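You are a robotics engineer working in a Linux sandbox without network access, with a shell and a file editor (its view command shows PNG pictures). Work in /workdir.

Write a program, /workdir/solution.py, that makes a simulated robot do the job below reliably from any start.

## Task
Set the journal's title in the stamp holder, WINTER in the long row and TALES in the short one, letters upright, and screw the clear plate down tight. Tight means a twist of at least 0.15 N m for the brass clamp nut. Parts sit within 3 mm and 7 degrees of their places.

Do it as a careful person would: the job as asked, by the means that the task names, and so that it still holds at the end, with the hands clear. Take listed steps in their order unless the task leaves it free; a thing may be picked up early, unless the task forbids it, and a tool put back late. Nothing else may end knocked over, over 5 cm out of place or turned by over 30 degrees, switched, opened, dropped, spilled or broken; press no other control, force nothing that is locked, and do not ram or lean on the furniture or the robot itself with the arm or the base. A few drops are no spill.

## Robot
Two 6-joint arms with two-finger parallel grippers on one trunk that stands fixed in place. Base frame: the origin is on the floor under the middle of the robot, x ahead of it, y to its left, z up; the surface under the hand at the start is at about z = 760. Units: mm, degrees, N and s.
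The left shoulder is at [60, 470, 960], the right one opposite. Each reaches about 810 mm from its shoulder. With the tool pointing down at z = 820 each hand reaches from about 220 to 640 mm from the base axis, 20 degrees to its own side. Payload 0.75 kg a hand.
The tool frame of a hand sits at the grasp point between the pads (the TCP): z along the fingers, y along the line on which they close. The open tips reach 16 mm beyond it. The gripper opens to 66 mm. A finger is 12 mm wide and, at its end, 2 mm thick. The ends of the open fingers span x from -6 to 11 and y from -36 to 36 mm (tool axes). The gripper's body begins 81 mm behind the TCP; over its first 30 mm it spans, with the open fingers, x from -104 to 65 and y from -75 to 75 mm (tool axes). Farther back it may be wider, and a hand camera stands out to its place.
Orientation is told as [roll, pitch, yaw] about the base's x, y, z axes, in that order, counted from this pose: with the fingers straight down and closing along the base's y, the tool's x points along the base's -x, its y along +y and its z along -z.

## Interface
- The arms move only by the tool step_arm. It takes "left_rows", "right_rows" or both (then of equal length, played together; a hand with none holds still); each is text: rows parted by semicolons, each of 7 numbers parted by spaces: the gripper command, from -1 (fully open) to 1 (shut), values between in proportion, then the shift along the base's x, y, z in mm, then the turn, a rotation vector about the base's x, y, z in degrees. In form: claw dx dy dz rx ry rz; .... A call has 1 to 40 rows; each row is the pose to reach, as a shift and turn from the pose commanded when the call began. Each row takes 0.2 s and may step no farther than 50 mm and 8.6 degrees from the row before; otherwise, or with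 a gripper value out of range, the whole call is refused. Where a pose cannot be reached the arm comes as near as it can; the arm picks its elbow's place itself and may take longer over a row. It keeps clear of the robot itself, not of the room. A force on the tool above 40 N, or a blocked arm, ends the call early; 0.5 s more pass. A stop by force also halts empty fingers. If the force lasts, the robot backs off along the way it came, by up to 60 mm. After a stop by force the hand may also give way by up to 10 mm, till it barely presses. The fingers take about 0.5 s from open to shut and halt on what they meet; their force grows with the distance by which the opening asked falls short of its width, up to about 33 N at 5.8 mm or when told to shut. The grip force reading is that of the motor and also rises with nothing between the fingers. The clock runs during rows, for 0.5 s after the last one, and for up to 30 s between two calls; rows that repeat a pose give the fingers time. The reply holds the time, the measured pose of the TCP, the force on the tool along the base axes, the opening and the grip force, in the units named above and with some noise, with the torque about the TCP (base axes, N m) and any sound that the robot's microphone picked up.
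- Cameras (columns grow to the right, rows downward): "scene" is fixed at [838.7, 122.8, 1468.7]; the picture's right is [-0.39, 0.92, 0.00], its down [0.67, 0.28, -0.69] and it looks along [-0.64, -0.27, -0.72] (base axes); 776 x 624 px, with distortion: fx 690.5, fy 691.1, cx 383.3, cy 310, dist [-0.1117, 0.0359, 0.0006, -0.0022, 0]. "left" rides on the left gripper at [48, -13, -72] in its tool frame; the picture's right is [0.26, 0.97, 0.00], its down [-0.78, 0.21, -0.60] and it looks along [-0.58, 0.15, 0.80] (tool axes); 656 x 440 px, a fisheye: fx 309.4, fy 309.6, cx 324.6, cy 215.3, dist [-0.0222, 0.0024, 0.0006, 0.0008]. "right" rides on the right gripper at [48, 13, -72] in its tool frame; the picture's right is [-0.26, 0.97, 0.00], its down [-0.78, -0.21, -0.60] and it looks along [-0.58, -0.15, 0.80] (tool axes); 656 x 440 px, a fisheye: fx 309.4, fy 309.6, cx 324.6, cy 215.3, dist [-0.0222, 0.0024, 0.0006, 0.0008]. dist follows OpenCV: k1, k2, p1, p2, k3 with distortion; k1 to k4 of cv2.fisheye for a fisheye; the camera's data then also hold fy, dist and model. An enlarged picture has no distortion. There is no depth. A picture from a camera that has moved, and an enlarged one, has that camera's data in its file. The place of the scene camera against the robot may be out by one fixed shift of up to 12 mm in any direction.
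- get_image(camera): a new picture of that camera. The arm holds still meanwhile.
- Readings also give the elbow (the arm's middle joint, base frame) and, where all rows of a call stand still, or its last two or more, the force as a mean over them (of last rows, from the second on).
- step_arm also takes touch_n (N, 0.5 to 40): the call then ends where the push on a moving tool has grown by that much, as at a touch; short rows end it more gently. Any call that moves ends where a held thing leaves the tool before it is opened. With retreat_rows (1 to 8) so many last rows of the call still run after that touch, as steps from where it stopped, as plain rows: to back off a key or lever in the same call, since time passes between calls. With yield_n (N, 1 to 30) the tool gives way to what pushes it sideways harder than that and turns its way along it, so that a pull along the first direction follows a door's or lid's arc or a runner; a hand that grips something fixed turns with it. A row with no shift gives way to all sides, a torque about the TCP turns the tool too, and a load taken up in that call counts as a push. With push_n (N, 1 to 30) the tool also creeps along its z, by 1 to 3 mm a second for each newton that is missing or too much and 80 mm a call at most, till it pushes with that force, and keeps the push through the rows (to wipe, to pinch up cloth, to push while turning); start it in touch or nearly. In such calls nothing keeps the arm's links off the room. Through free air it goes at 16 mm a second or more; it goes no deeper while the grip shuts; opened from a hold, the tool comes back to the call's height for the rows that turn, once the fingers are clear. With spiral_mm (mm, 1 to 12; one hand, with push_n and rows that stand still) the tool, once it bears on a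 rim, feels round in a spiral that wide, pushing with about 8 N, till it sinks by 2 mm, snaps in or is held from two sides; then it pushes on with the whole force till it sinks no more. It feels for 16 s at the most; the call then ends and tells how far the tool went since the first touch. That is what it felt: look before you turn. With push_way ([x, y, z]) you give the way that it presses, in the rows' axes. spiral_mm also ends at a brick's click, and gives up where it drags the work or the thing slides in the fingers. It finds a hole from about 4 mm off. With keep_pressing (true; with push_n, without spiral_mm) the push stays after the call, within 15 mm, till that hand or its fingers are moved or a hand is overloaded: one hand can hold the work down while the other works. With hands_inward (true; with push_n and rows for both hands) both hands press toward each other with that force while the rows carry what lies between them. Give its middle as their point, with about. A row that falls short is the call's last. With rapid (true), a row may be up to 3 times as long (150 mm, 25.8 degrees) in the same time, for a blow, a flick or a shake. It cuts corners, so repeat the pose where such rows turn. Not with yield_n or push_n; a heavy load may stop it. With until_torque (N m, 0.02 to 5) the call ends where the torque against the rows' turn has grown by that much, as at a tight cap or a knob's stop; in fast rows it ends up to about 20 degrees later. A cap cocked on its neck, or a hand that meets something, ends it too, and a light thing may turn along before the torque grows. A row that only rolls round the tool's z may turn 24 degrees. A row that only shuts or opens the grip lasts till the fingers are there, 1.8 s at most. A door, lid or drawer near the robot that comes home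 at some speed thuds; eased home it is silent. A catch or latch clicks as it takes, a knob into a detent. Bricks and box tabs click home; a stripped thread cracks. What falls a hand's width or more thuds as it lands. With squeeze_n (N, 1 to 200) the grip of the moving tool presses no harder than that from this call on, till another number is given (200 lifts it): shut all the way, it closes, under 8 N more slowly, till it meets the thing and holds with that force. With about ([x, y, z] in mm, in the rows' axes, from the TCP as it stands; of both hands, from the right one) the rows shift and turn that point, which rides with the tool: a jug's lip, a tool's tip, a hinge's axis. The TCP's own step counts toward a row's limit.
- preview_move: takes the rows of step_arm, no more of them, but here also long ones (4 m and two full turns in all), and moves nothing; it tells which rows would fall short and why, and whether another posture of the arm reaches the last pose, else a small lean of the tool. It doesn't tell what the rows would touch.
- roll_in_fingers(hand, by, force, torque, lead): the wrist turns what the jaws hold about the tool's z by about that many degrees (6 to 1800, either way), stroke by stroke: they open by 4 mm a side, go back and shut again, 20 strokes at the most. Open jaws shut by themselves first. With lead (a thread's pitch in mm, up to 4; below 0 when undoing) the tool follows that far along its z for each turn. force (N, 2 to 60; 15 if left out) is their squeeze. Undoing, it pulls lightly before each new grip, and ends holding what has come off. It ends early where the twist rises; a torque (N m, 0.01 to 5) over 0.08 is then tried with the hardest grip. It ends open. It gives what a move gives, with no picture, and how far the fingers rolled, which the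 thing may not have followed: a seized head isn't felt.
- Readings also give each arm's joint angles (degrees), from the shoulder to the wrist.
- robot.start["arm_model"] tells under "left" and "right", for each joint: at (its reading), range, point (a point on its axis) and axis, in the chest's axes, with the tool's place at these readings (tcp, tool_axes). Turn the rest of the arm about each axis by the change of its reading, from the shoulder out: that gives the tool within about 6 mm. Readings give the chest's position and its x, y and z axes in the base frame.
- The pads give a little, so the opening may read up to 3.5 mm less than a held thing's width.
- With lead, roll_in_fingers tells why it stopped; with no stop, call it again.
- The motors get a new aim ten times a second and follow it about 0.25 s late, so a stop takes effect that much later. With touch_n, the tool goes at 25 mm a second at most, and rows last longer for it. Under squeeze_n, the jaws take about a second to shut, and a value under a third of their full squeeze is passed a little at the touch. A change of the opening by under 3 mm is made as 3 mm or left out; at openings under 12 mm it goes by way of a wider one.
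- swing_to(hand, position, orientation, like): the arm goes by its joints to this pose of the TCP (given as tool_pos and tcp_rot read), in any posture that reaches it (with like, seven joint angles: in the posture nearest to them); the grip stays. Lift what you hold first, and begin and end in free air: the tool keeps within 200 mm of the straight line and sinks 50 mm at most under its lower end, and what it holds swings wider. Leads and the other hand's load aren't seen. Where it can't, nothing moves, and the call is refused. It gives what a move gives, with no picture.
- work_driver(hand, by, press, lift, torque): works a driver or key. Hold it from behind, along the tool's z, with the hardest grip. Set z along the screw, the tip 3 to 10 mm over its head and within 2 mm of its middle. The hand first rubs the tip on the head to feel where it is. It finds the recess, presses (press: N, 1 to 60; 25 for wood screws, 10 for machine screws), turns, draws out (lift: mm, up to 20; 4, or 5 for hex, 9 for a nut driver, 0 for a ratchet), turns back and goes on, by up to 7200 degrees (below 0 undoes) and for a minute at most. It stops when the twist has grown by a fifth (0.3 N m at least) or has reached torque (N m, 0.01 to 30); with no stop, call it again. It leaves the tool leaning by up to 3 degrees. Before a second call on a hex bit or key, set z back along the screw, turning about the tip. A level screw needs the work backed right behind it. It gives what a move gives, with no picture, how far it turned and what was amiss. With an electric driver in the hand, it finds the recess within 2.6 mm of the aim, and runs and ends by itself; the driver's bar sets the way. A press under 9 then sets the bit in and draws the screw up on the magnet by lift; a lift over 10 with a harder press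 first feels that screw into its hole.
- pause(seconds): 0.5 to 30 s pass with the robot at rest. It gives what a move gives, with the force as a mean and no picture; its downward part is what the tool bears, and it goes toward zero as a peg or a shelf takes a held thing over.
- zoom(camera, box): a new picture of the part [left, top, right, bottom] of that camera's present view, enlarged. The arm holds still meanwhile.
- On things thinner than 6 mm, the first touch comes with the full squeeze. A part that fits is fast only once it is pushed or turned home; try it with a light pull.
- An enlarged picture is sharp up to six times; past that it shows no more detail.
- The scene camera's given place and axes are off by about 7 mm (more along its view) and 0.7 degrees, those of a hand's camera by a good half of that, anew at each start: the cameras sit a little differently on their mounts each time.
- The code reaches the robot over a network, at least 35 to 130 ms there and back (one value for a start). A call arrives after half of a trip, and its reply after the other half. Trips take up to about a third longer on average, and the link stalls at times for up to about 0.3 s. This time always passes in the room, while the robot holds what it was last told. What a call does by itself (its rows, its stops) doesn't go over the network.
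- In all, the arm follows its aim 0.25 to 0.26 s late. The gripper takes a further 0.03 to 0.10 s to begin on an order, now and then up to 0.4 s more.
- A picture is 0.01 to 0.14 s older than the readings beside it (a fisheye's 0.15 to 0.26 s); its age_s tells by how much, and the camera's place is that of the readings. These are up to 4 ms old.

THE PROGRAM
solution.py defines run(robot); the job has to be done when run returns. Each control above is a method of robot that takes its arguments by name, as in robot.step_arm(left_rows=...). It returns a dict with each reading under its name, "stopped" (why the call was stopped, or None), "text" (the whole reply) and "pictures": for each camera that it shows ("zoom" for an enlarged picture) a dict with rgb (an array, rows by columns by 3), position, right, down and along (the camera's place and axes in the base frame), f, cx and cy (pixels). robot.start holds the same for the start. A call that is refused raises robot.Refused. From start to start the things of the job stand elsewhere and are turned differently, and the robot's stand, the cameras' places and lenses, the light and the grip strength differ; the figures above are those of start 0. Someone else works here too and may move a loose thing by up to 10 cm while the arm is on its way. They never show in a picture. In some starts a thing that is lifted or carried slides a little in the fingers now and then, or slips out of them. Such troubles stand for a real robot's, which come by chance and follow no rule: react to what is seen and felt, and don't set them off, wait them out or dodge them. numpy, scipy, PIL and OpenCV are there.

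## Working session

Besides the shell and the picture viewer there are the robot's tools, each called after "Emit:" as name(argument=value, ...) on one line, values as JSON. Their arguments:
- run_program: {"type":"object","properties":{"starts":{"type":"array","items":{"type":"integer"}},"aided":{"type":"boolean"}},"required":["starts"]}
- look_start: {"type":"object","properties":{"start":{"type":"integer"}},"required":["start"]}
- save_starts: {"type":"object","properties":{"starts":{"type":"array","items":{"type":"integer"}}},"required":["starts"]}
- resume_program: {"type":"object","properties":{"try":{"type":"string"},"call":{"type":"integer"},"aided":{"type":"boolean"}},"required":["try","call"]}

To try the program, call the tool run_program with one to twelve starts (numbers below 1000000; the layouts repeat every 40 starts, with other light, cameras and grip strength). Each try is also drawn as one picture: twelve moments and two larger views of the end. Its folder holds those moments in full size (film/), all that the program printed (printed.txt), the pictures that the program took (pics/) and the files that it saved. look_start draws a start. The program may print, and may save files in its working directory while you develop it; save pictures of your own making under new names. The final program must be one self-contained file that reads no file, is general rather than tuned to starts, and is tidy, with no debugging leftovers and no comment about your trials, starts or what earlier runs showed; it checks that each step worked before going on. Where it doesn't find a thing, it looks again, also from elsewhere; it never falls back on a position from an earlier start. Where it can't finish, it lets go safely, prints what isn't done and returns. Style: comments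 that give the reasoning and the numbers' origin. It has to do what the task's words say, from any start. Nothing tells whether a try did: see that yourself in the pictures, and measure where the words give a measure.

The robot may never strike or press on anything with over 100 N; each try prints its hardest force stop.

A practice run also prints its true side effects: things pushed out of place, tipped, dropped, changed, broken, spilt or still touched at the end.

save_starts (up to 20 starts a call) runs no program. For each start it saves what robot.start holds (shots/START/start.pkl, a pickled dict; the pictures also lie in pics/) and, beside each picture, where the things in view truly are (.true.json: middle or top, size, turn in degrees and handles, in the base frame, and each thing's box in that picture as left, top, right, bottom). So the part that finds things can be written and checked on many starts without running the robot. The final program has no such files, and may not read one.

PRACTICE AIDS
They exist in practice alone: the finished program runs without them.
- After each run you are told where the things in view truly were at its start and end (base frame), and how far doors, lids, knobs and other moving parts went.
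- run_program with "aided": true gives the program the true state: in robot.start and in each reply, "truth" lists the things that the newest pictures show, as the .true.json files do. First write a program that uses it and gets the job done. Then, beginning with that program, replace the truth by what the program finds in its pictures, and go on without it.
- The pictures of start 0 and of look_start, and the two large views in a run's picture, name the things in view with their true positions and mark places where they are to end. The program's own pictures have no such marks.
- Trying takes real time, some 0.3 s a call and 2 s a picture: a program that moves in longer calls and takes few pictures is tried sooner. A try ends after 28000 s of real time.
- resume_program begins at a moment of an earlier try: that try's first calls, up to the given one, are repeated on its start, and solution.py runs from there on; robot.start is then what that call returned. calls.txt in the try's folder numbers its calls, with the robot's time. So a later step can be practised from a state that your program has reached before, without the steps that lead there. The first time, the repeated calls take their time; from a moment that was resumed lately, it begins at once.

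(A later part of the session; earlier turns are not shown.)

```bash
cd /workdir; cat src/d_arm.py src/e_plan.py
```

```text
# ---------------------------------------------------------------- the arms

# Links, from robot.start["arm_model"]: the upper arm has a crank at the elbow.
UPPER_ARM, CRANK, FOREARM, HAND = 300.0, 59.55, 300.0, 199.8
# Joint ranges kept to: inside the model's, and clear of the stretched elbow
# and the straight wrist, where small moves of the tool need large ones.
JOINT_LOW = np.array([-150, -80, 24, -110, 22, -166])
JOINT_HIGH = np.array([150, 65, 165, 110, 120, 166])
# A soft joint rests DROOP beyond its command and trails it by FRICTION either way.
# The second rows count per unit of load (mm that the hand sinks per degree of
# the joint). All fitted to some 200 free moves, which then end within about 1 mm.
DROOP = np.array([[0, -0.31, 0.36, 0, 0, 0], [0, 0.18, 0, 0.26, 0.32, 0]])
FRICTION = np.array([[0.1, 0.07, 0.44, 0.1, 0.18, 0.14], [0, 0.09, 0, 0, 0, 0]])
UPRIGHT_REACH = 570.0               # from the shoulder, with the elbow still bent by 48 degrees
FINE_JOINTS = [1, 3, 4, 5]
FINGERS_DOWN = np.diag([-1.0, 1.0, -1.0])
# The hand cameras in their tool frames, from the task.
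MOUNTS = {"left": pose((48, -13, -72), turn((-31.2, -24.01, 72.45))),
          "right": pose((48, 13, -72), turn((-25.7, -33.38, 100.78)))}
# Parts of the hand picture to enlarge: 56 degrees wide ahead of the fingers,
# 40 degrees wide round their tips, and between them to the end of a held plate.
WIDE, CLOSE, BEHIND = [198, 10, 458, 270], [228, 50, 428, 250], [198, 140, 458, 400]
WIDE_OPEN = 66.0
# The fingers toe in, so they hold with their tips, whose middle is at PINCH.
PINCH = np.array([3.4, 0, 16.2])
# At this height of the TCP a hanging stamp clears the studs by 15 mm.
CRUISE = TABLE + 126


def overhead(tool):
    return raised(tool, max(0, CRUISE - tool[2, 3]))


def finger_hulls(width):
    """Convex parts of both fingers in the tool frame, measured on silhouettes."""
    blade = np.vstack([corners((-1.54, 8.41), (-0.07, 1.67), [16.2]),
                       corners((-30, 21.1), (8.9, 33.9), [-52])])
    root = corners((-30, 19), (12, 70), (-30, -52))
    return [(part + (0, width / 2, 0)) * (1, side, 1) for part in (blade, root) for side in (1, -1)]


def filled(part, spacing):
    """Points all through a body with eight corners."""
    cell = part.reshape(2, 2, 2, 3)
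    for axis in range(3):
        count = int(length(np.diff(cell, axis=axis)).max() / spacing) + 2
        cell = np.linspace(cell.take(0, axis), cell.take(1, axis), count, axis=axis)
    return cell.reshape(-1, 3)


@functools.cache
def hand_points(opening):
    """The fingers, their carriages, the camera and (as the task gives it) the gripper's body."""
    behind = [corners((-30, 20), (-75, 75), (-52, -81)), corners((25, 68), (-35, 35), (-59, -81)),
              corners((-104, 65), (-75, 75), (-81, -111))]
    return np.vstack([filled(part, 6) for part in finger_hulls(opening)[:2]]
                     + [filled(part, 10) for part in finger_hulls(opening)[2:] + behind])


def meets_stand(tool):
    """The arms stand on a slab; preview_move keeps the hand 180 mm ahead or 870 mm high."""
    x, _, z = at(tool, hand_points(WIDE_OPEN)).T
    return np.any((x < 185) & (z < 872))


class Arm:
    """One arm. Poses are true ones: the calibration is applied both ways."""

    def __init__(self, robot, side):
        self.robot, self.side = robot, side
        self.shoulder = np.add(robot.start["chest position"],
                               robot.start["arm_model"][side]["point"][1]).round()
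        self.errors, self.mount = np.zeros((3, 6)), MOUNTS[side]
        self.opening, self.cast, self.trim = WIDE_OPEN, np.zeros(5), np.zeros(6)
        self.aim, self.command, self.drift = None, None, 0
        self.read(robot.start)

    def forward(self, joints):
        waist = about(2, joints[0])
        forearm = waist @ about(1, joints[1] + joints[2])
        hand = forearm @ about(2, joints[3]) @ about(1, joints[4]) @ about(2, joints[5])
        elbow = self.shoulder + waist @ about(1, joints[1]) @ (CRANK, 0, UPPER_ARM)
        return pose(elbow + FOREARM * forearm[:, 2] + HAND * hand[:, 2], hand)

    def solve(self, tool):
        """Joint angles for a tool pose, with the elbow up and the wrist unflipped."""
        wrist = tool[:3, 3] - HAND * tool[:3, 2] - self.shoulder
        span, upper = length(wrist), np.hypot(CRANK, UPPER_ARM)
        waist, lean = angle_of(wrist[1], wrist[0]), angle_of(length(wrist[:2]), wrist[2])
        shoulder = (lean - angle_of(CRANK, UPPER_ARM)
                    - arc_of((upper ** 2 + span ** 2 - FOREARM ** 2) / (2 * upper * span)))
        forearm = lean + arc_of((FOREARM ** 2 + span ** 2 - upper ** 2) / (2 * FOREARM * span))
        hand = (about(2, waist) @ about(1, forearm)).T @ tool[:3, :3]
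        return np.array([waist, shoulder, forearm - shoulder, angle_of(hand[1, 2], hand[0, 2]),
                         arc_of(hand[2, 2]), angle_of(hand[2, 1], -hand[2, 0])])

    def misreading(self, joints):
        """A joint's true angle less its reading: an offset and a wave of two per turn."""
        phase = np.radians(2 * joints)
        return self.errors[0] + self.errors[1] * np.sin(phase) + self.errors[2] * np.cos(phase)

    def tool_at(self, joints):
        return self.forward(joints + self.misreading(joints))

    def joints_for(self, tool):
        joints = self.solve(tool)
        return joints - self.misreading(joints - self.errors[0])

    def reaches(self, tool):
        """Whether a pose can be reached from above."""
        return all(np.all((JOINT_LOW < joints) & (joints < JOINT_HIGH))
                   for joints in map(self.joints_for, (overhead(tool), tool))) and not meets_stand(tool)

    def stretch(self, tool):
        """Degrees by which the elbow is straighter than 58, from where on moves scatter more."""
        return max(0, 58 - self.joints_for(tool)[2])

    def read(self, reply):
        rotation = Rotation.from_euler("xyz", reply[self.side + "_tcp_rot"], degrees=True)
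        self.joints = self.solve(pose(reply[self.side + "_tool_pos"],
                                      rotation.as_matrix() @ FINGERS_DOWN))
        self.width = reply[self.side + "_gripper_width"]
        self.reply = reply

    @property
    def tool(self):
        return self.tool_at(self.joints)

    def levers(self, joints, point):
        """How far a point of the tool goes per degree of each joint."""
        return np.array([at(self.forward(joints + step), point) for step in np.eye(6)]) \
            - at(self.forward(joints), point)

    def command_for(self, joints, sense):
        """The command under which joints that move in that sense (or 0) get there."""
        load = -self.levers(joints, (-10, 0, -120))[:, 2]
        return joints - DROOP[0] - DROOP[1] * load + sense * (FRICTION[0] + FRICTION[1] * load)

    def anchor(self):
        """Rows count from the last command, so make that known with an absolute move."""
        self.aim, self.trim = raised(self.tool, 2), np.zeros(6)
        self.swing(self.command_for(self.joints_for(self.aim), 0))

    def swing(self, command):
        tool, self.command = self.forward(command), command
        angles = Rotation.from_matrix(tool[:3, :3] @ FINGERS_DOWN).as_euler("xyz", degrees=True)
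        self.read(self.robot.swing_to(hand=self.side, position=tool[:3, 3].tolist(),
                                      orientation=angles.tolist(),
                                      like=list(self.reply[self.side + "_joint angles"])))
        self.drift = 0

    def send(self, commands):
        """Plays joint commands as rows of step_arm."""
        for first in range(0, len(commands), 40):
            batch, origin = commands[first:first + 40], self.forward(self.command)
            rows = [np.r_[1 - 2 * self.opening / WIDE_OPEN, tool[:3, 3] - origin[:3, 3],
                          turn_of(tool[:3, :3] @ origin[:3, :3].T)]
                    for tool in map(self.forward, batch)]
            text = ";".join(" ".join(f"{value:.3f}" for value in row) for row in rows)
            self.read(self.robot.step_arm(**{self.side + "_rows": text}))
            self.command, self.drift = batch[-1], self.drift + 0.012
            reason = self.reply["stopped"] or next((key for key in self.reply if "out of reach" in key), None)
            if reason:
                self.anchor()
                raise Trouble(f"the {self.side} arm did not get there: {reason}")

    def line(self, start, goal, step):
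        """Poses along a straight line. The hand turns as the joints would turn it,
        which keeps the twist joint inside its range."""
        a, b = self.solve(start), self.solve(goal)
        hands = [self.forward(a + (b - a) * t)[:3, :3] for t in np.linspace(0, 1, 7)]
        swing = sum(length(turn_of(p.T @ q)) for p, q in zip(hands, hands[1:]))
        count = int(max(length(goal[:3, 3] - start[:3, 3]) / step, swing / 5.5)) + 1
        return [pose(start[:3, 3] + (goal[:3, 3] - start[:3, 3]) * t,
                     self.forward(a + (b - a) * t)[:3, :3]) for t in np.arange(1, count + 1) / count]

    def glide(self, *legs):
        """Follows legs (pose, mm per row), leading each moving joint by its friction.

        The lead is taken off at the end, or the joints would creep on.
        """
        commands, last, sense = [], self.joints_for(self.aim) + self.trim, np.zeros(6)
        for goal, step in legs:
            for tool in self.line(self.aim, goal, step):
                joints = self.joints_for(tool) + self.trim
                moving = abs(joints - last) > 0.06
                sense, last = np.where(moving, np.sign(joints - last), sense), np.where(moving, joints, last)
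                commands.append(self.command_for(joints, sense))
            self.aim = goal
        self.send(commands + [commands[-1], self.command_for(joints, 0)])

    def travel(self, goal):
        """Up, across and down to a pose, above everything on the table."""
        self.trim = np.zeros(6)
        self.glide((overhead(self.aim), 12), (overhead(goal), 28), (goal, 12))
        self.renew_command()

    def renew_command(self):
        """The robot's idea of the last command creeps away from ours with every call."""
        if self.drift > 0.12:
            self.swing(self.command)

    def park(self):
        self.travel(pose((300, 0.77 * self.shoulder[1], TABLE + 200), FINGERS_DOWN))

    def settle(self, goal, point=PINCH, tolerance=0.9, yaw_tolerance=1.0):
        """Comes down to a pose in free air, again and again till a point of the tool is there.

        What it misses by is trimmed off the shoulder and the wrist, whose steps are
        finer than the waist's. The trim stays for the way further down.
        """
        for attempt in range(6):
            self.glide((raised(goal, 9), 8), (goal, 4))
            # The height scatters most and matters least, so it is trimmed by half only.
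            miss = (at(goal, point) - at(self.tool, point)) * (1, 1, 0.5)
            yaw = turn_of(goal[:3, :3] @ self.tool[:3, :3].T)[2]
            yaws = [turn_of(self.forward(self.joints + step)[:3, :3] @ self.forward(self.joints)[:3, :3].T)[2]
                    for step in np.eye(6)]
            effects = np.c_[self.levers(self.joints, point), yaws][FINE_JOINTS]
            self.trim[FINE_JOINTS] += 0.6 * np.clip(np.linalg.solve(effects.T, np.r_[miss, yaw]), -0.8, 0.8)
            if length(miss[:2]) < tolerance and abs(miss[2]) < 2 and abs(yaw) < yaw_tolerance:
                return
        if length(miss) > 5:
            raise Trouble(f"the {self.side} hand stays {length(miss):.0f} mm off its place")

    def lower(self, goal, step=4.0):
        """Straight down to a pose, or till something is met; returns the height left.

        Friction hides light touches from the force reading, but the arm is a spring of
        1.5 N a mm, and in free air it sticks for 6 mm at most: staying further behind
        its aim means a touch, of some 10 N. Stretched out it is softer and sticks longer.
        """
        sticking = 6.5 + 0.12 * self.stretch(goal)
        while (left := self.tool[2, 3] - goal[2, 3]) > 1.5:
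            behind = self.tool[2, 3] - self.aim[2, 3]
            if behind > sticking:
                self.aim = raised(self.aim, behind - 0.5)
                self.send([self.command_for(self.joints_for(self.aim) + self.trim, 0)])
                break
            down = np.clip(min(step, sticking + 1.5 - behind), 2, max(left, 2))
            self.glide((raised(goal, left - behind - down), 4.1))
        return left

    def stir(self, radius):
        """Bears down with some 5 N and goes round, so that a part caught on an edge slips in."""
        middle = raised(self.aim, -3.5)
        self.glide(*[(pose(radius * side) @ middle, 4) for side in CIRCLE[np.arange(0, 60, 6) % 36]], (middle, 4))

    def twist(self, angle, step):
        """Turns the last joint alone to that angle, by so many degrees a row."""
        start, self.aim = self.command, self.aim @ flat(0, 0, 0, angle - self.command[5])
        self.send(np.linspace(start, np.r_[start[:5], angle], int(abs(angle - start[5]) / step) + 2)[1:])

    def roll(self, angle):
        """Turns the hand about its pinch, and forward by the thread's lead, as a nut goes."""
        pinch = self.aim @ pose(PINCH)
        self.glide(*[(pinch @ flat(0, 0, LEAD * part / 360, part) @ pose(-PINCH), 4)
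                     for part in np.linspace(0, angle, int(angle / 16) + 2)[1:]])

    def grip(self, opening):
        """Sets the fingers' gap; 0 shuts them with full force."""
        self.opening = opening
        self.send([self.command] * 3)

    def look(self, box=WIDE):
        # A picture is up to 0.26 s old, so the arm must have been still for longer.
        self.read(self.robot.pause(seconds=0.5))
        return View(self.robot.zoom(camera=self.side, box=box)["pictures"]["zoom"], self)

    def vantages(self, point, distance, headings, tilts=(-15, 0, -30, 15)):
        """Reachable tool poses that have a point in the middle of the WIDE view.

        At no tilt the fingers point down and the view slants by 23 degrees toward
        the heading; a negative tilt makes it steeper.
        """
        sight = at(self.mount, distance * np.array([0, -0.24, 0.97]))
        for tilt, heading in itertools.product(tilts, headings):
            rotation = about(2, heading) @ about(1, -tilt) @ FINGERS_DOWN
            tool = pose(point - rotation @ sight, rotation)
            if self.reaches(tool):
                yield tool


# ---------------------------------------------------------------- calibration

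def table_features(view):
    """SIFT features of the table's pattern: their lines of sight and descriptors."""
    step = 0.5
    grid = level_grid(view.on_level(np.array([[328, 328]]), TABLE)[0], 190, step, TABLE)
    light = view.values(LIGHT, grid)
    pattern = np.clip(128 + 600 * (light / (cv2.GaussianBlur(light, (0, 0), 12) + 1) - 1), 0, 255)
    usable = view.shows(grid) & (length(grid - view.eye) < 340) & (view.values(WARM, grid) < 0.5)
    keys, descriptors = cv2.SIFT_create(900, contrastThreshold=0.008).detectAndCompute(
        pattern.astype(np.uint8), cv2.erode(usable.astype(np.uint8), disc(8)))
    points = grid[0, 0] + step * np.array([(*key.pt, 0) for key in keys]).reshape(-1, 3)
    return points, view.rays(view.pixels(points)), descriptors


def table_matches(views):
    """Per pair of views, the lines of sight to the same spots of the table."""
    features, matches = [table_features(view) for view in views], []
    for i, j in itertools.combinations(range(len(views)), 2):
        (points_i, rays_i, looks_i), (points_j, rays_j, looks_j) = features[i], features[j]
        # Uncalibrated views disagree by up to 45 mm, less than the pattern's repeat.
        near = length(points_i[:, None] - points_j) < 45
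        if near.sum() < 50:
            continue
        pairs = np.array([(found[0].queryIdx, found[0].trainIdx) for found in
                          cv2.BFMatcher().knnMatch(looks_i, looks_j, 2, near.astype(np.uint8))
                          if len(found) == 2 and found[0].distance < 0.75 * found[1].distance])
        if len(pairs) < 8:
            continue
        a, b = points_i[pairs[:, 0], :2].copy(), points_j[pairs[:, 1], :2].copy()
        _, agree = cv2.estimateAffine2D(a, b, ransacReprojThreshold=1.2)
        if agree is not None and agree.sum() >= 8:
            pairs = pairs[agree[:, 0] > 0][:60]
            matches.append((i, j, rays_i[pairs[:, 0]], rays_j[pairs[:, 1]]))
    return matches


def find_fingers(arm, views):
    """Shifts the camera's mount till the fingers' outline lies on that in the views."""
    def model(view, frame):
        edges = np.vstack([outline(view, frame, blade, LIGHT, -1, 1.0)
                           for blade in finger_hulls(view.width)[:2]])
        return edges[edges[:, 2] > -10]

    for view in views:
        view.place(np.eye(4))
        view.hidden[:] = 0
    fingers, share, _ = fit(views, np.eye(4), model, (4, 4, 7, 0.01, 0.01, 0.01), (9, 5, 2, 1, 0.5))
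    if share > 0.5:
        arm.mount = inverse(fingers) @ arm.mount
    for view in views:
        view.place()
    return share


def table_colour(views):
    """The table's channels in one camera: it is the brighter half of what is seen."""
    values = np.hstack([[channel[::8, ::8].ravel() for channel in view.channels] for view in views])
    return np.median(values[:, values[LIGHT] > np.median(values[LIGHT])], 1)


def calibrate(arms, views):
    """Fits the joints' errors and the cameras' turn so that all views agree on the table.

    Returns the median disagreement that is left.
    """
    for arm in arms:
        own = [view for view in views if view.arm is arm]
        find_fingers(arm, own)
        arm.cast = table_colour(own)
    mounts, matches = [arm.mount for arm in arms], table_matches(views)
    # Expected sizes of the offsets, the waves and the mount's turn, as measured.
    spread = np.r_[1.2, 0.5, 0.5, 3, 1.5, 3, [0.3] * 12, [0.4] * 3]

    def disagreement(values):
        for arm, mount, errors in zip(arms, mounts, values.reshape(len(arms), -1) * spread):
            arm.errors = errors[:18].reshape(3, 6)
            arm.mount = pose(PINCH, turn(errors[18:])) @ pose(-PINCH) @ mount
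        cameras = [view.arm.tool_at(view.joints) @ view.arm.mount for view in views]
        return np.vstack([meet_level(cameras[i], a, TABLE) - meet_level(cameras[j], b, TABLE)
                          for i, j, a, b in matches])[:, :2]

    def misfit(values, scale):
        # Wrong matches count for little, but the expected sizes count in full: they
        # alone tell an offset of the twist joint from a turn of the camera.
        misses = disagreement(values).ravel() / scale
        return np.r_[np.sign(misses) * np.sqrt(np.log1p(misses ** 2)), 0.7 * values]

    values = np.zeros(len(arms) * len(spread))
    for scale in (6, 1.5, 0.4):
        values = least_squares(misfit, values, args=(scale,), max_nfev=12).x
    left = np.median(length(disagreement(values)))
    for view in views:
        view.place()
    return left
# ---------------------------------------------------------------- planning

class Obstacles:
    """Bodies taken as upright boxes that stand on the table.

    A pose that clears them can be reached from straight above.
    """

    def __init__(self, bodies):
        boxes = [cv2.minAreaRect(body[:, :2].astype(np.float32)) for body in bodies]
        self.boxes = [(flat(*middle, body[:, 2].max(), yaw), np.divide(size, 2))
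                      for body, (middle, size, yaw) in zip(bodies, boxes)]

    def gaps(self, points):
        gaps = np.full(len(points), 99.0)
        for frame, half in self.boxes:
            x, y, z = ((points - frame[:3, 3]) @ frame[:3, :3]).T
            gaps = np.minimum(gaps, np.maximum(np.maximum(abs(x) - half[0], abs(y) - half[1]), z))
        return gaps

    def clearance(self, tool, opening):
        points = at(tool, hand_points(opening))
        points = points[points[:, 2] < TABLE + STUD_TOP + 15]
        return min(self.gaps(points).min(initial=99), points[:, 2].min(initial=9999) - TABLE)


class Grasp:
    """How a hand holds a thing: the tool's pose in the thing's frame, and the width held."""

    def __init__(self, tool, width):
        self.tool, self.width, self.opening = tool, width, min(width + 9, WIDE_OPEN)


def pinches(depth, width, sides, leans, above=np.eye(3)):
    """Grasps that far under a thing's top, with the hand turned and leaning about the closing line."""
    return [Grasp(pose((0, 0, -depth), above @ about(2, side) @ about(1, lean) @ FINGERS_DOWN) @ pose(-PINCH), width)
            for side in sides for lean in leans]


# A stamp is pinched 13 mm under its top, so the tips end 11 mm over the holder's rails.
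# Only a grip on its front and back leaves room for its neighbours in the row. Leaning
# adds reach, and at 45 degrees the same grip serves a lying and a standing stamp.
# One that lies close to something is taken near its foot, or by its ends.
SIDES, LEVEL = (0, 180, 90, 270), (75, 90, 105, -75, -90, -105)
POCKET_GRASPS = pinches(13, 14, (0, 180), (0, -15, 15, 30))
RAISING_GRASPS = pinches(13, 14, SIDES, [45])
STAMP_GRASPS = (pinches(13, 14, SIDES, (0, -15, 15, -30, 30, 60, 120, -120) + LEVEL) + RAISING_GRASPS
                + pinches(29, 14, SIDES, LEVEL) + pinches(21, 42, (90, 270), (0, -15, 15, -30, 30), about(1, -90)))
PLATE_DEPTH, NUT_DEPTH, STUD_DEPTH = 7.0, 8.0, 12.0
PLATE_GRASPS = pinches(PLATE_DEPTH, 54, (0, 180), (0, 15, -15, 30, -30))
NUT_GRASP, = pinches(NUT_DEPTH, 23.5, [0], [0])
STUD_GRASPS = pinches(STUD_DEPTH, 6, range(0, 360, 30), (15, -15, 30, -30))
STROKE = 320.0                      # the last joint's sweep
# N m over the twist of a free nut: the task asks for 0.15, and the fingers slip at 0.33.
TIGHT = 0.22


def effort(arm, grasp, frame, obstacles):
    """How awkward a grasp is with the thing at that pose; infinite if it can't be done."""
    tool = frame @ grasp.tool
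    lean = arc_of(-tool[2, 2])
    if lean > 47 or not arm.reaches(tool):
        return np.inf
    room = obstacles.clearance(tool, grasp.opening)
    if room < 3:
        return np.inf
    return 0.2 * lean + 1.5 * max(0, 9 - room) + 0.5 * arm.stretch(tool) + 0.1 * grasp.width


def cheapest(options):
    """The least costly of some (cost, ...) tuples, or None if none is possible."""
    best = min(options, key=lambda option: option[0], default=(np.inf,))
    return best if best[0] < np.inf else None


class Planner:
    """Chooses the next move of one stamp, as (cost, arm, grasp, goal pose).

    Only the right arm reaches the holder, and only with the stamp upright and held by
    its front and back. Other stamps go there by way of free spots on the table.
    """

    def __init__(self, arms, obstacles, table):
        self.arms, self.obstacles, self.table = arms, obstacles, table

    def rests(self, upright):
        """Poses on free table, at the spots that are least out of reach for both arms."""
        points, room = self.table
        points = points[np.minimum(room, self.obstacles.gaps(points)) > (26 if upright else 36)]
        # Nearer than 266 mm the robot's stand is in the way of a turned hand.
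        awkward = (np.max([length(points - arm.shoulder) for arm in self.arms], 0)
                   + 3 * np.maximum(0, 266 - points[:, 0]))
        spots = []
        for point in points[np.argsort(awkward)]:
            if len(spots) < 50 and all(length(point - spot) > 30 for spot in spots):
                spots.append(point)
        return [flat(x, y, TABLE + 42, yaw) if upright else lying(x, y, TABLE + 7, yaw)
                for x, y, _ in spots for yaw in range(0, 360, 30)]

    def move(self, frame, goals, onward=lambda goal: 0):
        """The best move from a pose to one of some goals; onward(goal) is the cost from there."""
        later = functools.cache(lambda index: onward(goals[index]))
        starts = [(effort(arm, grasp, frame, self.obstacles), arm, grasp)
                  for arm in self.arms for grasp in STAMP_GRASPS]
        best = (np.inf,)
        for cost, arm, grasp in sorted(starts, key=lambda start: start[0]):
            for index, goal in enumerate(goals):
                # Of equally good goals the first is taken.
                total = cost + 0.01 * index
                if total < best[0]:
                    total += effort(arm, grasp, goal, self.obstacles)
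                if total < best[0] and total + later(index) < best[0]:
                    best = total + later(index), arm, grasp, goal
        return cheapest([best])

    def last_move(self, goal):
        """A function that gives the best single move from any pose to that goal."""
        arm = self.arms[1]
        ends = [(effort(arm, grasp, goal, self.obstacles), grasp) for grasp in POCKET_GRASPS]
        return lambda frame: cheapest((cost + effort(arm, grasp, frame, self.obstacles), arm, grasp, goal)
                                      for cost, grasp in ends if cost < np.inf)

    def to_pocket(self, frame, pocket):
        return self.last_move(pocket)(frame)

    def toward_pocket(self, frame, pocket):
        last = self.last_move(pocket)
        return self.move(frame, self.rests(True), lambda rest: (last(rest) or [np.inf])[0])

    def stand_up(self, frame):
        def taking(rest):
            # Its letter is yet to be read, so either pair of sides may be the one to hold.
            return np.mean([min(30, *(effort(self.arms[1], grasp, rest @ flat(0, 0, 0, yaw), self.obstacles)
                                      for grasp in POCKET_GRASPS)) for yaw in (0, 90)])

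        def standing_up(rest):
            return min(effort(arm, grasp, rest, self.obstacles) + 5 * (arm is self.arms[0])
                       for arm in self.arms for grasp in RAISING_GRASPS)

        return self.move(frame, self.rests(True), taking) or self.move(frame, self.rests(False), standing_up)
```

```bash
cd /workdir; sed -n 1,290p src/f_job.py
```

```text
# ---------------------------------------------------------------- the job

class Stamp:
    def __init__(self, letter, frame):
        self.letter, self.frame = letter, frame

    def is_at(self, letter, goal):
        """In its pocket a stamp has no play to speak of; caught on the rim it is 14 mm too high."""
        period = 180 if letter in TURNABLE else 360
        return (self.letter == letter and apart(self.frame, goal) < 4.5
                and self.frame[2, 3] < goal[2, 3] + 7
                and abs(wrapped(yaw_of(self.frame) - yaw_of(goal), period)) < 6)

    def stands_in(self, holder):
        return self.letter is not None and within(*at(inverse(holder), self.frame[:3, 3])[:2], 62, 34)


def stamps_in(views):
    return [Stamp(*thing) for thing in merged([found for view in views for found in standing_stamps(view)], 14)]


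class Job:
    def __init__(self, robot):
        self.arms = self.left, self.right = Arm(robot, "left"), Arm(robot, "right")
        self.holder = self.home = self.rack = self.plate = self.table = self.working = None
        self.stamps, self.nuts, self.surveys = [], [], 0
        self.covered, self.nutted = False, []           # is the plate on; the studs that have a nut
        self.load = None                                # the grasp on what is held, and places for it
        self.idle_twists = [0.06]                       # the wrist's torque on a nut that runs free

    def start(self):
        for arm in self.arms:
            self.use(arm).anchor()
        self.use(self.left)

    # ------------------------------------------------------------ looking

    def use(self, arm):
        """The arms share the middle of the table, so the idle one keeps to its side."""
        if self.working not in (None, arm):
            self.working.park()
        self.working = arm
        return arm

    def look_at(self, arm, point, distance, heading, box=WIDE):
        """A view of a point, with the heading nearest to that one which can be reached."""
        headings = heading + np.array([0, 30, -30, 60, -60, 90, -90, 120, -120, 150, -150, 180])
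        tool = next(arm.vantages(np.asarray(point, float), distance, headings), None)
        if tool is None:
            return []
        self.use(arm).travel(tool)
        return [arm.look(box)]

    def scan(self):
        """Views of all the table within reach, from other places and sides each time."""
        views = []
        for arm in self.arms:
            arm.opening, side = WIDE_OPEN, np.sign(arm.shoulder[1])
            for row, x in enumerate((300, 420, 540)):
                line = np.arange(-560, 270, 160) + 80 * ((row + self.surveys) % 2)
                for y in line[(side * line > -100) & (line < 270)][::(-1) ** row]:
                    heading = 90 * abs((len(views) + self.surveys) % 6 - 3) - 135
                    views += self.look_at(arm, (x, y, TABLE + 30), 230, heading)
        self.surveys += 1
        return views

    def survey(self):
        """Takes stock of everything afresh."""
        views = self.scan()
        if self.table is None and calibrate(self.arms, views) > 1:
            raise Trouble("the hand cameras' pictures do not agree on the table")
        self.table = open_table(views)
        self.nuts = [frame for _, frame in merged([found for view in views for found in nuts_in(view)], 20)
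                     if frame[2, 3] < TABLE + 45]
        self.find_stamps(views)
        if not self.covered:
            self.plate = find_plate(views)
        spotted = spot_holder(views, (430, -170), 230)[0]
        self.find_holder(holder_under(self.stamps), self.holder, spotted, spotted @ flat(0, 0, 0, 180))

    def find_stamps(self, views):
        self.stamps = stamps_in(views)
        frames = [stamp.frame for stamp in self.stamps]
        for _, frame in merged([found for view in views for found in lying_stamps(view, frames)], 10):
            self.stamps.append(Stamp(None, frame))
        # From this far heights are good to a few mm only, so take the nearest that can be.
        for stamp in self.stamps:
            height = stamp.frame[2, 3] - TABLE
            if stamp.letter or height < 12:
                stamp.frame = raised(stamp.frame, min(0, 48 - height) if stamp.letter else 7 - height)
        if self.rack is None and frames:
            self.rack = find_rack(views, frames)

    def find_holder(self, *guesses):
        """Measures the holder from close by, and reads what is set in it."""
        for frame in (guess for guess in guesses if guess is not None):
            self.right.opening = WIDE_OPEN
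            views = [view for heading in (0, 90, -90)
                     for view in self.look_at(self.right, at(frame, (0, 0, RAILS + 12)), 165, heading)]
            self.stamps = ([stamp for stamp in self.stamps if not stamp.stands_in(frame)]
                           + [stamp for stamp in stamps_in(views) if stamp.stands_in(frame)])
            found = fit_holder(views, frame, 4, self.title_in(frame), [])
            if found is not None:
                self.holder = found
                NOTE("title", np.array([at(inverse(found), s.frame[:3, 3])[2] for s in self.stamps if s.stands_in(frame)]))
                return
        raise Trouble("the stamp holder was not found")

    def title_in(self, holder):
        """The part of the title that is set, if the holder has that pose."""
        return [(letter, x, y) for letter, x, y in TITLE if self.covered or any(
            stamp.letter == letter and apart(holder @ pose((x, y, 0)), stamp.frame) < 6 for stamp in self.stamps)]

    def follow_holder(self, views, covers=()):
        """Brings the holder's pose up to date, as it gives way a little to every touch."""
        found = fit_holder(views, self.holder, 3, self.title_in(self.holder), covers)
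        if found is None:
            raise Trouble("the holder is not where it was")
        self.holder = found

    def obstacles(self, *others):
        """Everything known on the table, but for the things at those poses."""
        things = ([(stamp.frame, STAMP) for stamp in self.stamps] + [(nut, NUT) for nut in self.nuts]
                  + [(self.holder, part) for part in HOLDER] + [(self.rack, RACK), (self.plate, PLATE)])
        return Obstacles([at(frame, body) for frame, body in things
                          if frame is not None and not any(frame is other for other in others)])

    # ------------------------------------------------------------ handling

    def reach_down(self, arm, goal, depth):
        """Brings the open fingers down round a thing, whose top the tips pass by that depth."""
        arm.settle(raised(goal, depth + 8), tolerance=1.2)
        if arm.lower(goal, 6) > 4:
            raise Trouble("the fingers met something on their way down")

    def grip_on(self, arm, frame, grasp, depth):
        arm.grip(grasp.opening)
        self.reach_down(arm, frame @ grasp.tool, depth)
        self.shut(arm, grasp)

    def shut(self, arm, grasp):
        arm.grip(0)
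        # The pads give, so the opening reads up to 3.5 mm short.
        if not -3.5 < arm.width - grasp.width < 2:
            raise Trouble(f"the fingers shut to {arm.width:.0f} mm, not to {grasp.width:.0f}")

    def take(self, arm, frame, grasp, depth, rests):
        """Picks up a thing and returns its pose in the hand; rests are places for it in need."""
        self.grip_on(arm, frame, grasp, depth)
        along = at(inverse(arm.tool) @ frame @ grasp.tool, PINCH) - PINCH
        self.load = grasp, rests
        arm.glide((raised(arm.aim, 22), 4))
        return pose(along * (1, 0, 1)) @ inverse(grasp.tool)

    def let_go(self, arm, opening):
        arm.grip(opening)
        self.load = None
        arm.glide((raised(arm.aim, 18), 4), (raised(arm.aim, 36), 8))

    def draw_holder(self):
        """Draws the holder nearer by a stud if an upright hand can't work that stud's nut.

        The holder follows by about half the stud's way and turns by 0.4 degrees a mm,
        so 50 mm keep it well inside the task's 5 cm and 30 degrees.
        """
        arm = self.right
        stud = max((self.holder @ pose((x, 0, STUD_TOP)) for x in (-STUD_X, STUD_X)),
                   key=lambda stud: length(stud[:3, 3] - arm.shoulder))
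        inward = (arm.shoulder - stud[:3, 3]) * (1, 1, 0)
        if self.home is not None or length(inward) < UPRIGHT_REACH + 5:
            return
        across = self.holder[:3, 1] * (self.holder[:3, 1] @ inward)
        way = pose(min(length(inward) - UPRIGHT_REACH, 50) * unit(inward + 0.5 * across))
        obstacles = self.obstacles(self.holder)
        swept = at(way @ self.holder, filled(HOLDER[0], 8))
        if any(Obstacles([at(stamp.frame, STAMP)]).gaps(swept).min() < 5
               for stamp in self.stamps if not stamp.stands_in(self.holder)):
            return
        choice = cheapest((effort(arm, grasp, stud, obstacles) + effort(arm, grasp, way @ stud, obstacles), grasp)
                          for grasp in STUD_GRASPS)
        if choice is None:
            raise Trouble("the holder is out of reach")
        grasp = choice[1]
        self.use(arm).travel(raised(stud @ grasp.tool, 40))
        self.grip_on(arm, stud, grasp, STUD_DEPTH)
        self.home, self.holder = self.holder, None
        arm.glide((way @ arm.aim, 2))
        self.let_go(arm, grasp.opening + 8)
        self.survey()
        NOTE("drawn", way, inverse(self.home) @ self.holder)

    # ------------------------------------------------------------ the letters

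    def pockets(self):
        return [(letter, self.holder @ pose((x, y, TYPE_HIGH))) for letter, x, y in TITLE]

    def next_move(self):
        """The simplest move that brings the title on, as (stamp, move); None when it is set."""
        pockets = self.pockets()
        loose = [stamp for stamp in self.stamps if not any(stamp.is_at(*pocket) for pocket in pockets)]
        empty = [pocket for pocket in pockets if not any(stamp.is_at(*pocket) for stamp in self.stamps)]
        if not empty:
            return None
        wanted = [(stamp, goal) for letter, goal in empty for stamp in loose if stamp.letter == letter]

        def planner(stamp):
            return Planner(self.arms, self.obstacles(stamp.frame), self.table)

        def is_free(goal, stamp):
            return self.obstacles(stamp.frame, self.holder).gaps(at(goal, [(0, 0, -30)]))[0] > 7

        for stamp, move in itertools.chain(
                ((stamp, planner(stamp).to_pocket(stamp.frame, goal)) for stamp, goal in wanted if is_free(goal, stamp)),
                ((stamp, planner(stamp).toward_pocket(stamp.frame, goal)) for stamp, goal in wanted
                 if not planner(stamp).to_pocket(stamp.frame, goal) or apart(stamp.frame, self.holder) < 70),
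                ((stamp, planner(stamp).stand_up(stamp.frame)) for stamp in loose if stamp.letter is None)):
            if move:
                return stamp, move
        raise Trouble("no stamp was found, or could be reached, for " + " ".join(letter for letter, _ in empty))

    def sight(self, stamp, arm, near):
        """Brings up to date the pose of a stamp that should be near a pose.

        The hand looks from where it is, unless the stamp is lying, then from two other sides.
        """
        others = [other.frame for other in self.stamps if other is not stamp and other.letter]
        heading = yaw_of(arm.aim) + 180
        for turned in (0, 120) if is_lying(near) else (None, 0, 120):
            middle = middle_of(near) if is_lying(near) else near[:3, 3]
            for view in [arm.look(CLOSE)] if turned is None else self.look_at(arm, middle, 160, heading + turned, CLOSE):
                for letter, frame, _ in lying_stamps(view, others) if is_lying(near) else standing_stamps(view):
                    if apart(frame, near) < 9:
                        stamp.letter, stamp.frame = letter, frame
                        return
        raise Trouble(f"a stamp ({stamp.letter or 'lying'}) is not where it should be")

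    def move_stamp(self, stamp, arm, grasp, goal):
        letter, planned = stamp.letter, stamp.frame
        hover = raised(planned @ grasp.tool, 65 if is_lying(planned) else 42)
        self.use(arm).opening = 50
        arm.travel(hover)
        self.sight(stamp, arm, planned)
        if arm.aim is not hover:
            arm.travel(hover)
        if letter and letter in TURNABLE and abs(wrapped(yaw_of(stamp.frame) - yaw_of(planned))) > 90:
            stamp.frame = stamp.frame @ flat(0, 0, 0, 180)
        if stamp.letter != letter or length(turn_of(planned[:3, :3].T @ stamp.frame[:3, :3])) > 8:
            return
        self.stamps.remove(stamp)
        planner = Planner(self.arms, self.obstacles(), self.table)
        held = self.take(arm, stamp.frame, grasp, 13, planner.rests(not is_lying(planned)) + [stamp.frame])
        if apart(goal, self.holder) < 60:
            goal = self.insert(arm, held, inverse(self.holder) @ goal)
        else:
            self.set_down(arm, held, goal)
        self.let_go(arm, grasp.opening)
        stamp.frame = goal
        self.stamps.append(stamp)
        if not is_lying(goal):
            self.sight(stamp, arm, goal)

    def in_hand(self, view, held):
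        frame = held_stamp(view, view.tool @ held)
        if frame is None:
            raise Trouble("the stamp's label is not to be seen in the fingers")
        return inverse(view.tool) @ frame

    def set_down(self, arm, held, rest):
        arm.travel(raised(rest @ inverse(held), 30))
        if not is_lying(rest):
            held = self.in_hand(arm.look(CLOSE), held)
        goal = rest @ inverse(held)
        arm.glide((raised(goal, 22), 4), (raised(goal, 10), 4))
        if arm.lower(raised(goal, -10), 3) > 17:
            raise Trouble("the stamp met something above the table")

    def insert(self, arm, held, place):
        """Puts the held stamp down to the floor of a pocket; returns the pocket's pose."""
        for _ in range(4):
            # From here the foot clears the set stamps by 16 mm, even if it has slid.
            arm.travel(raised(self.holder @ place @ inverse(held), 58))
            view = arm.look(CLOSE)
            held = self.in_hand(view, held)
            NOTE("held", held)
            self.follow_holder([view], [at(view.tool @ held, STAMP)])
            goal, foot = self.holder @ place @ inverse(held), at(held, (0, 0, -42))
            # The gap to a neighbour is 3 mm; the pocket's rim is RAILS - FLOOR above the goal.
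            arm.settle(raised(goal, 49), foot, 1.5)
            if arm.lower(raised(goal, RAILS - FLOOR + 12), 7) < 3:
                arm.settle(raised(goal, RAILS - FLOOR + 6), foot)
```

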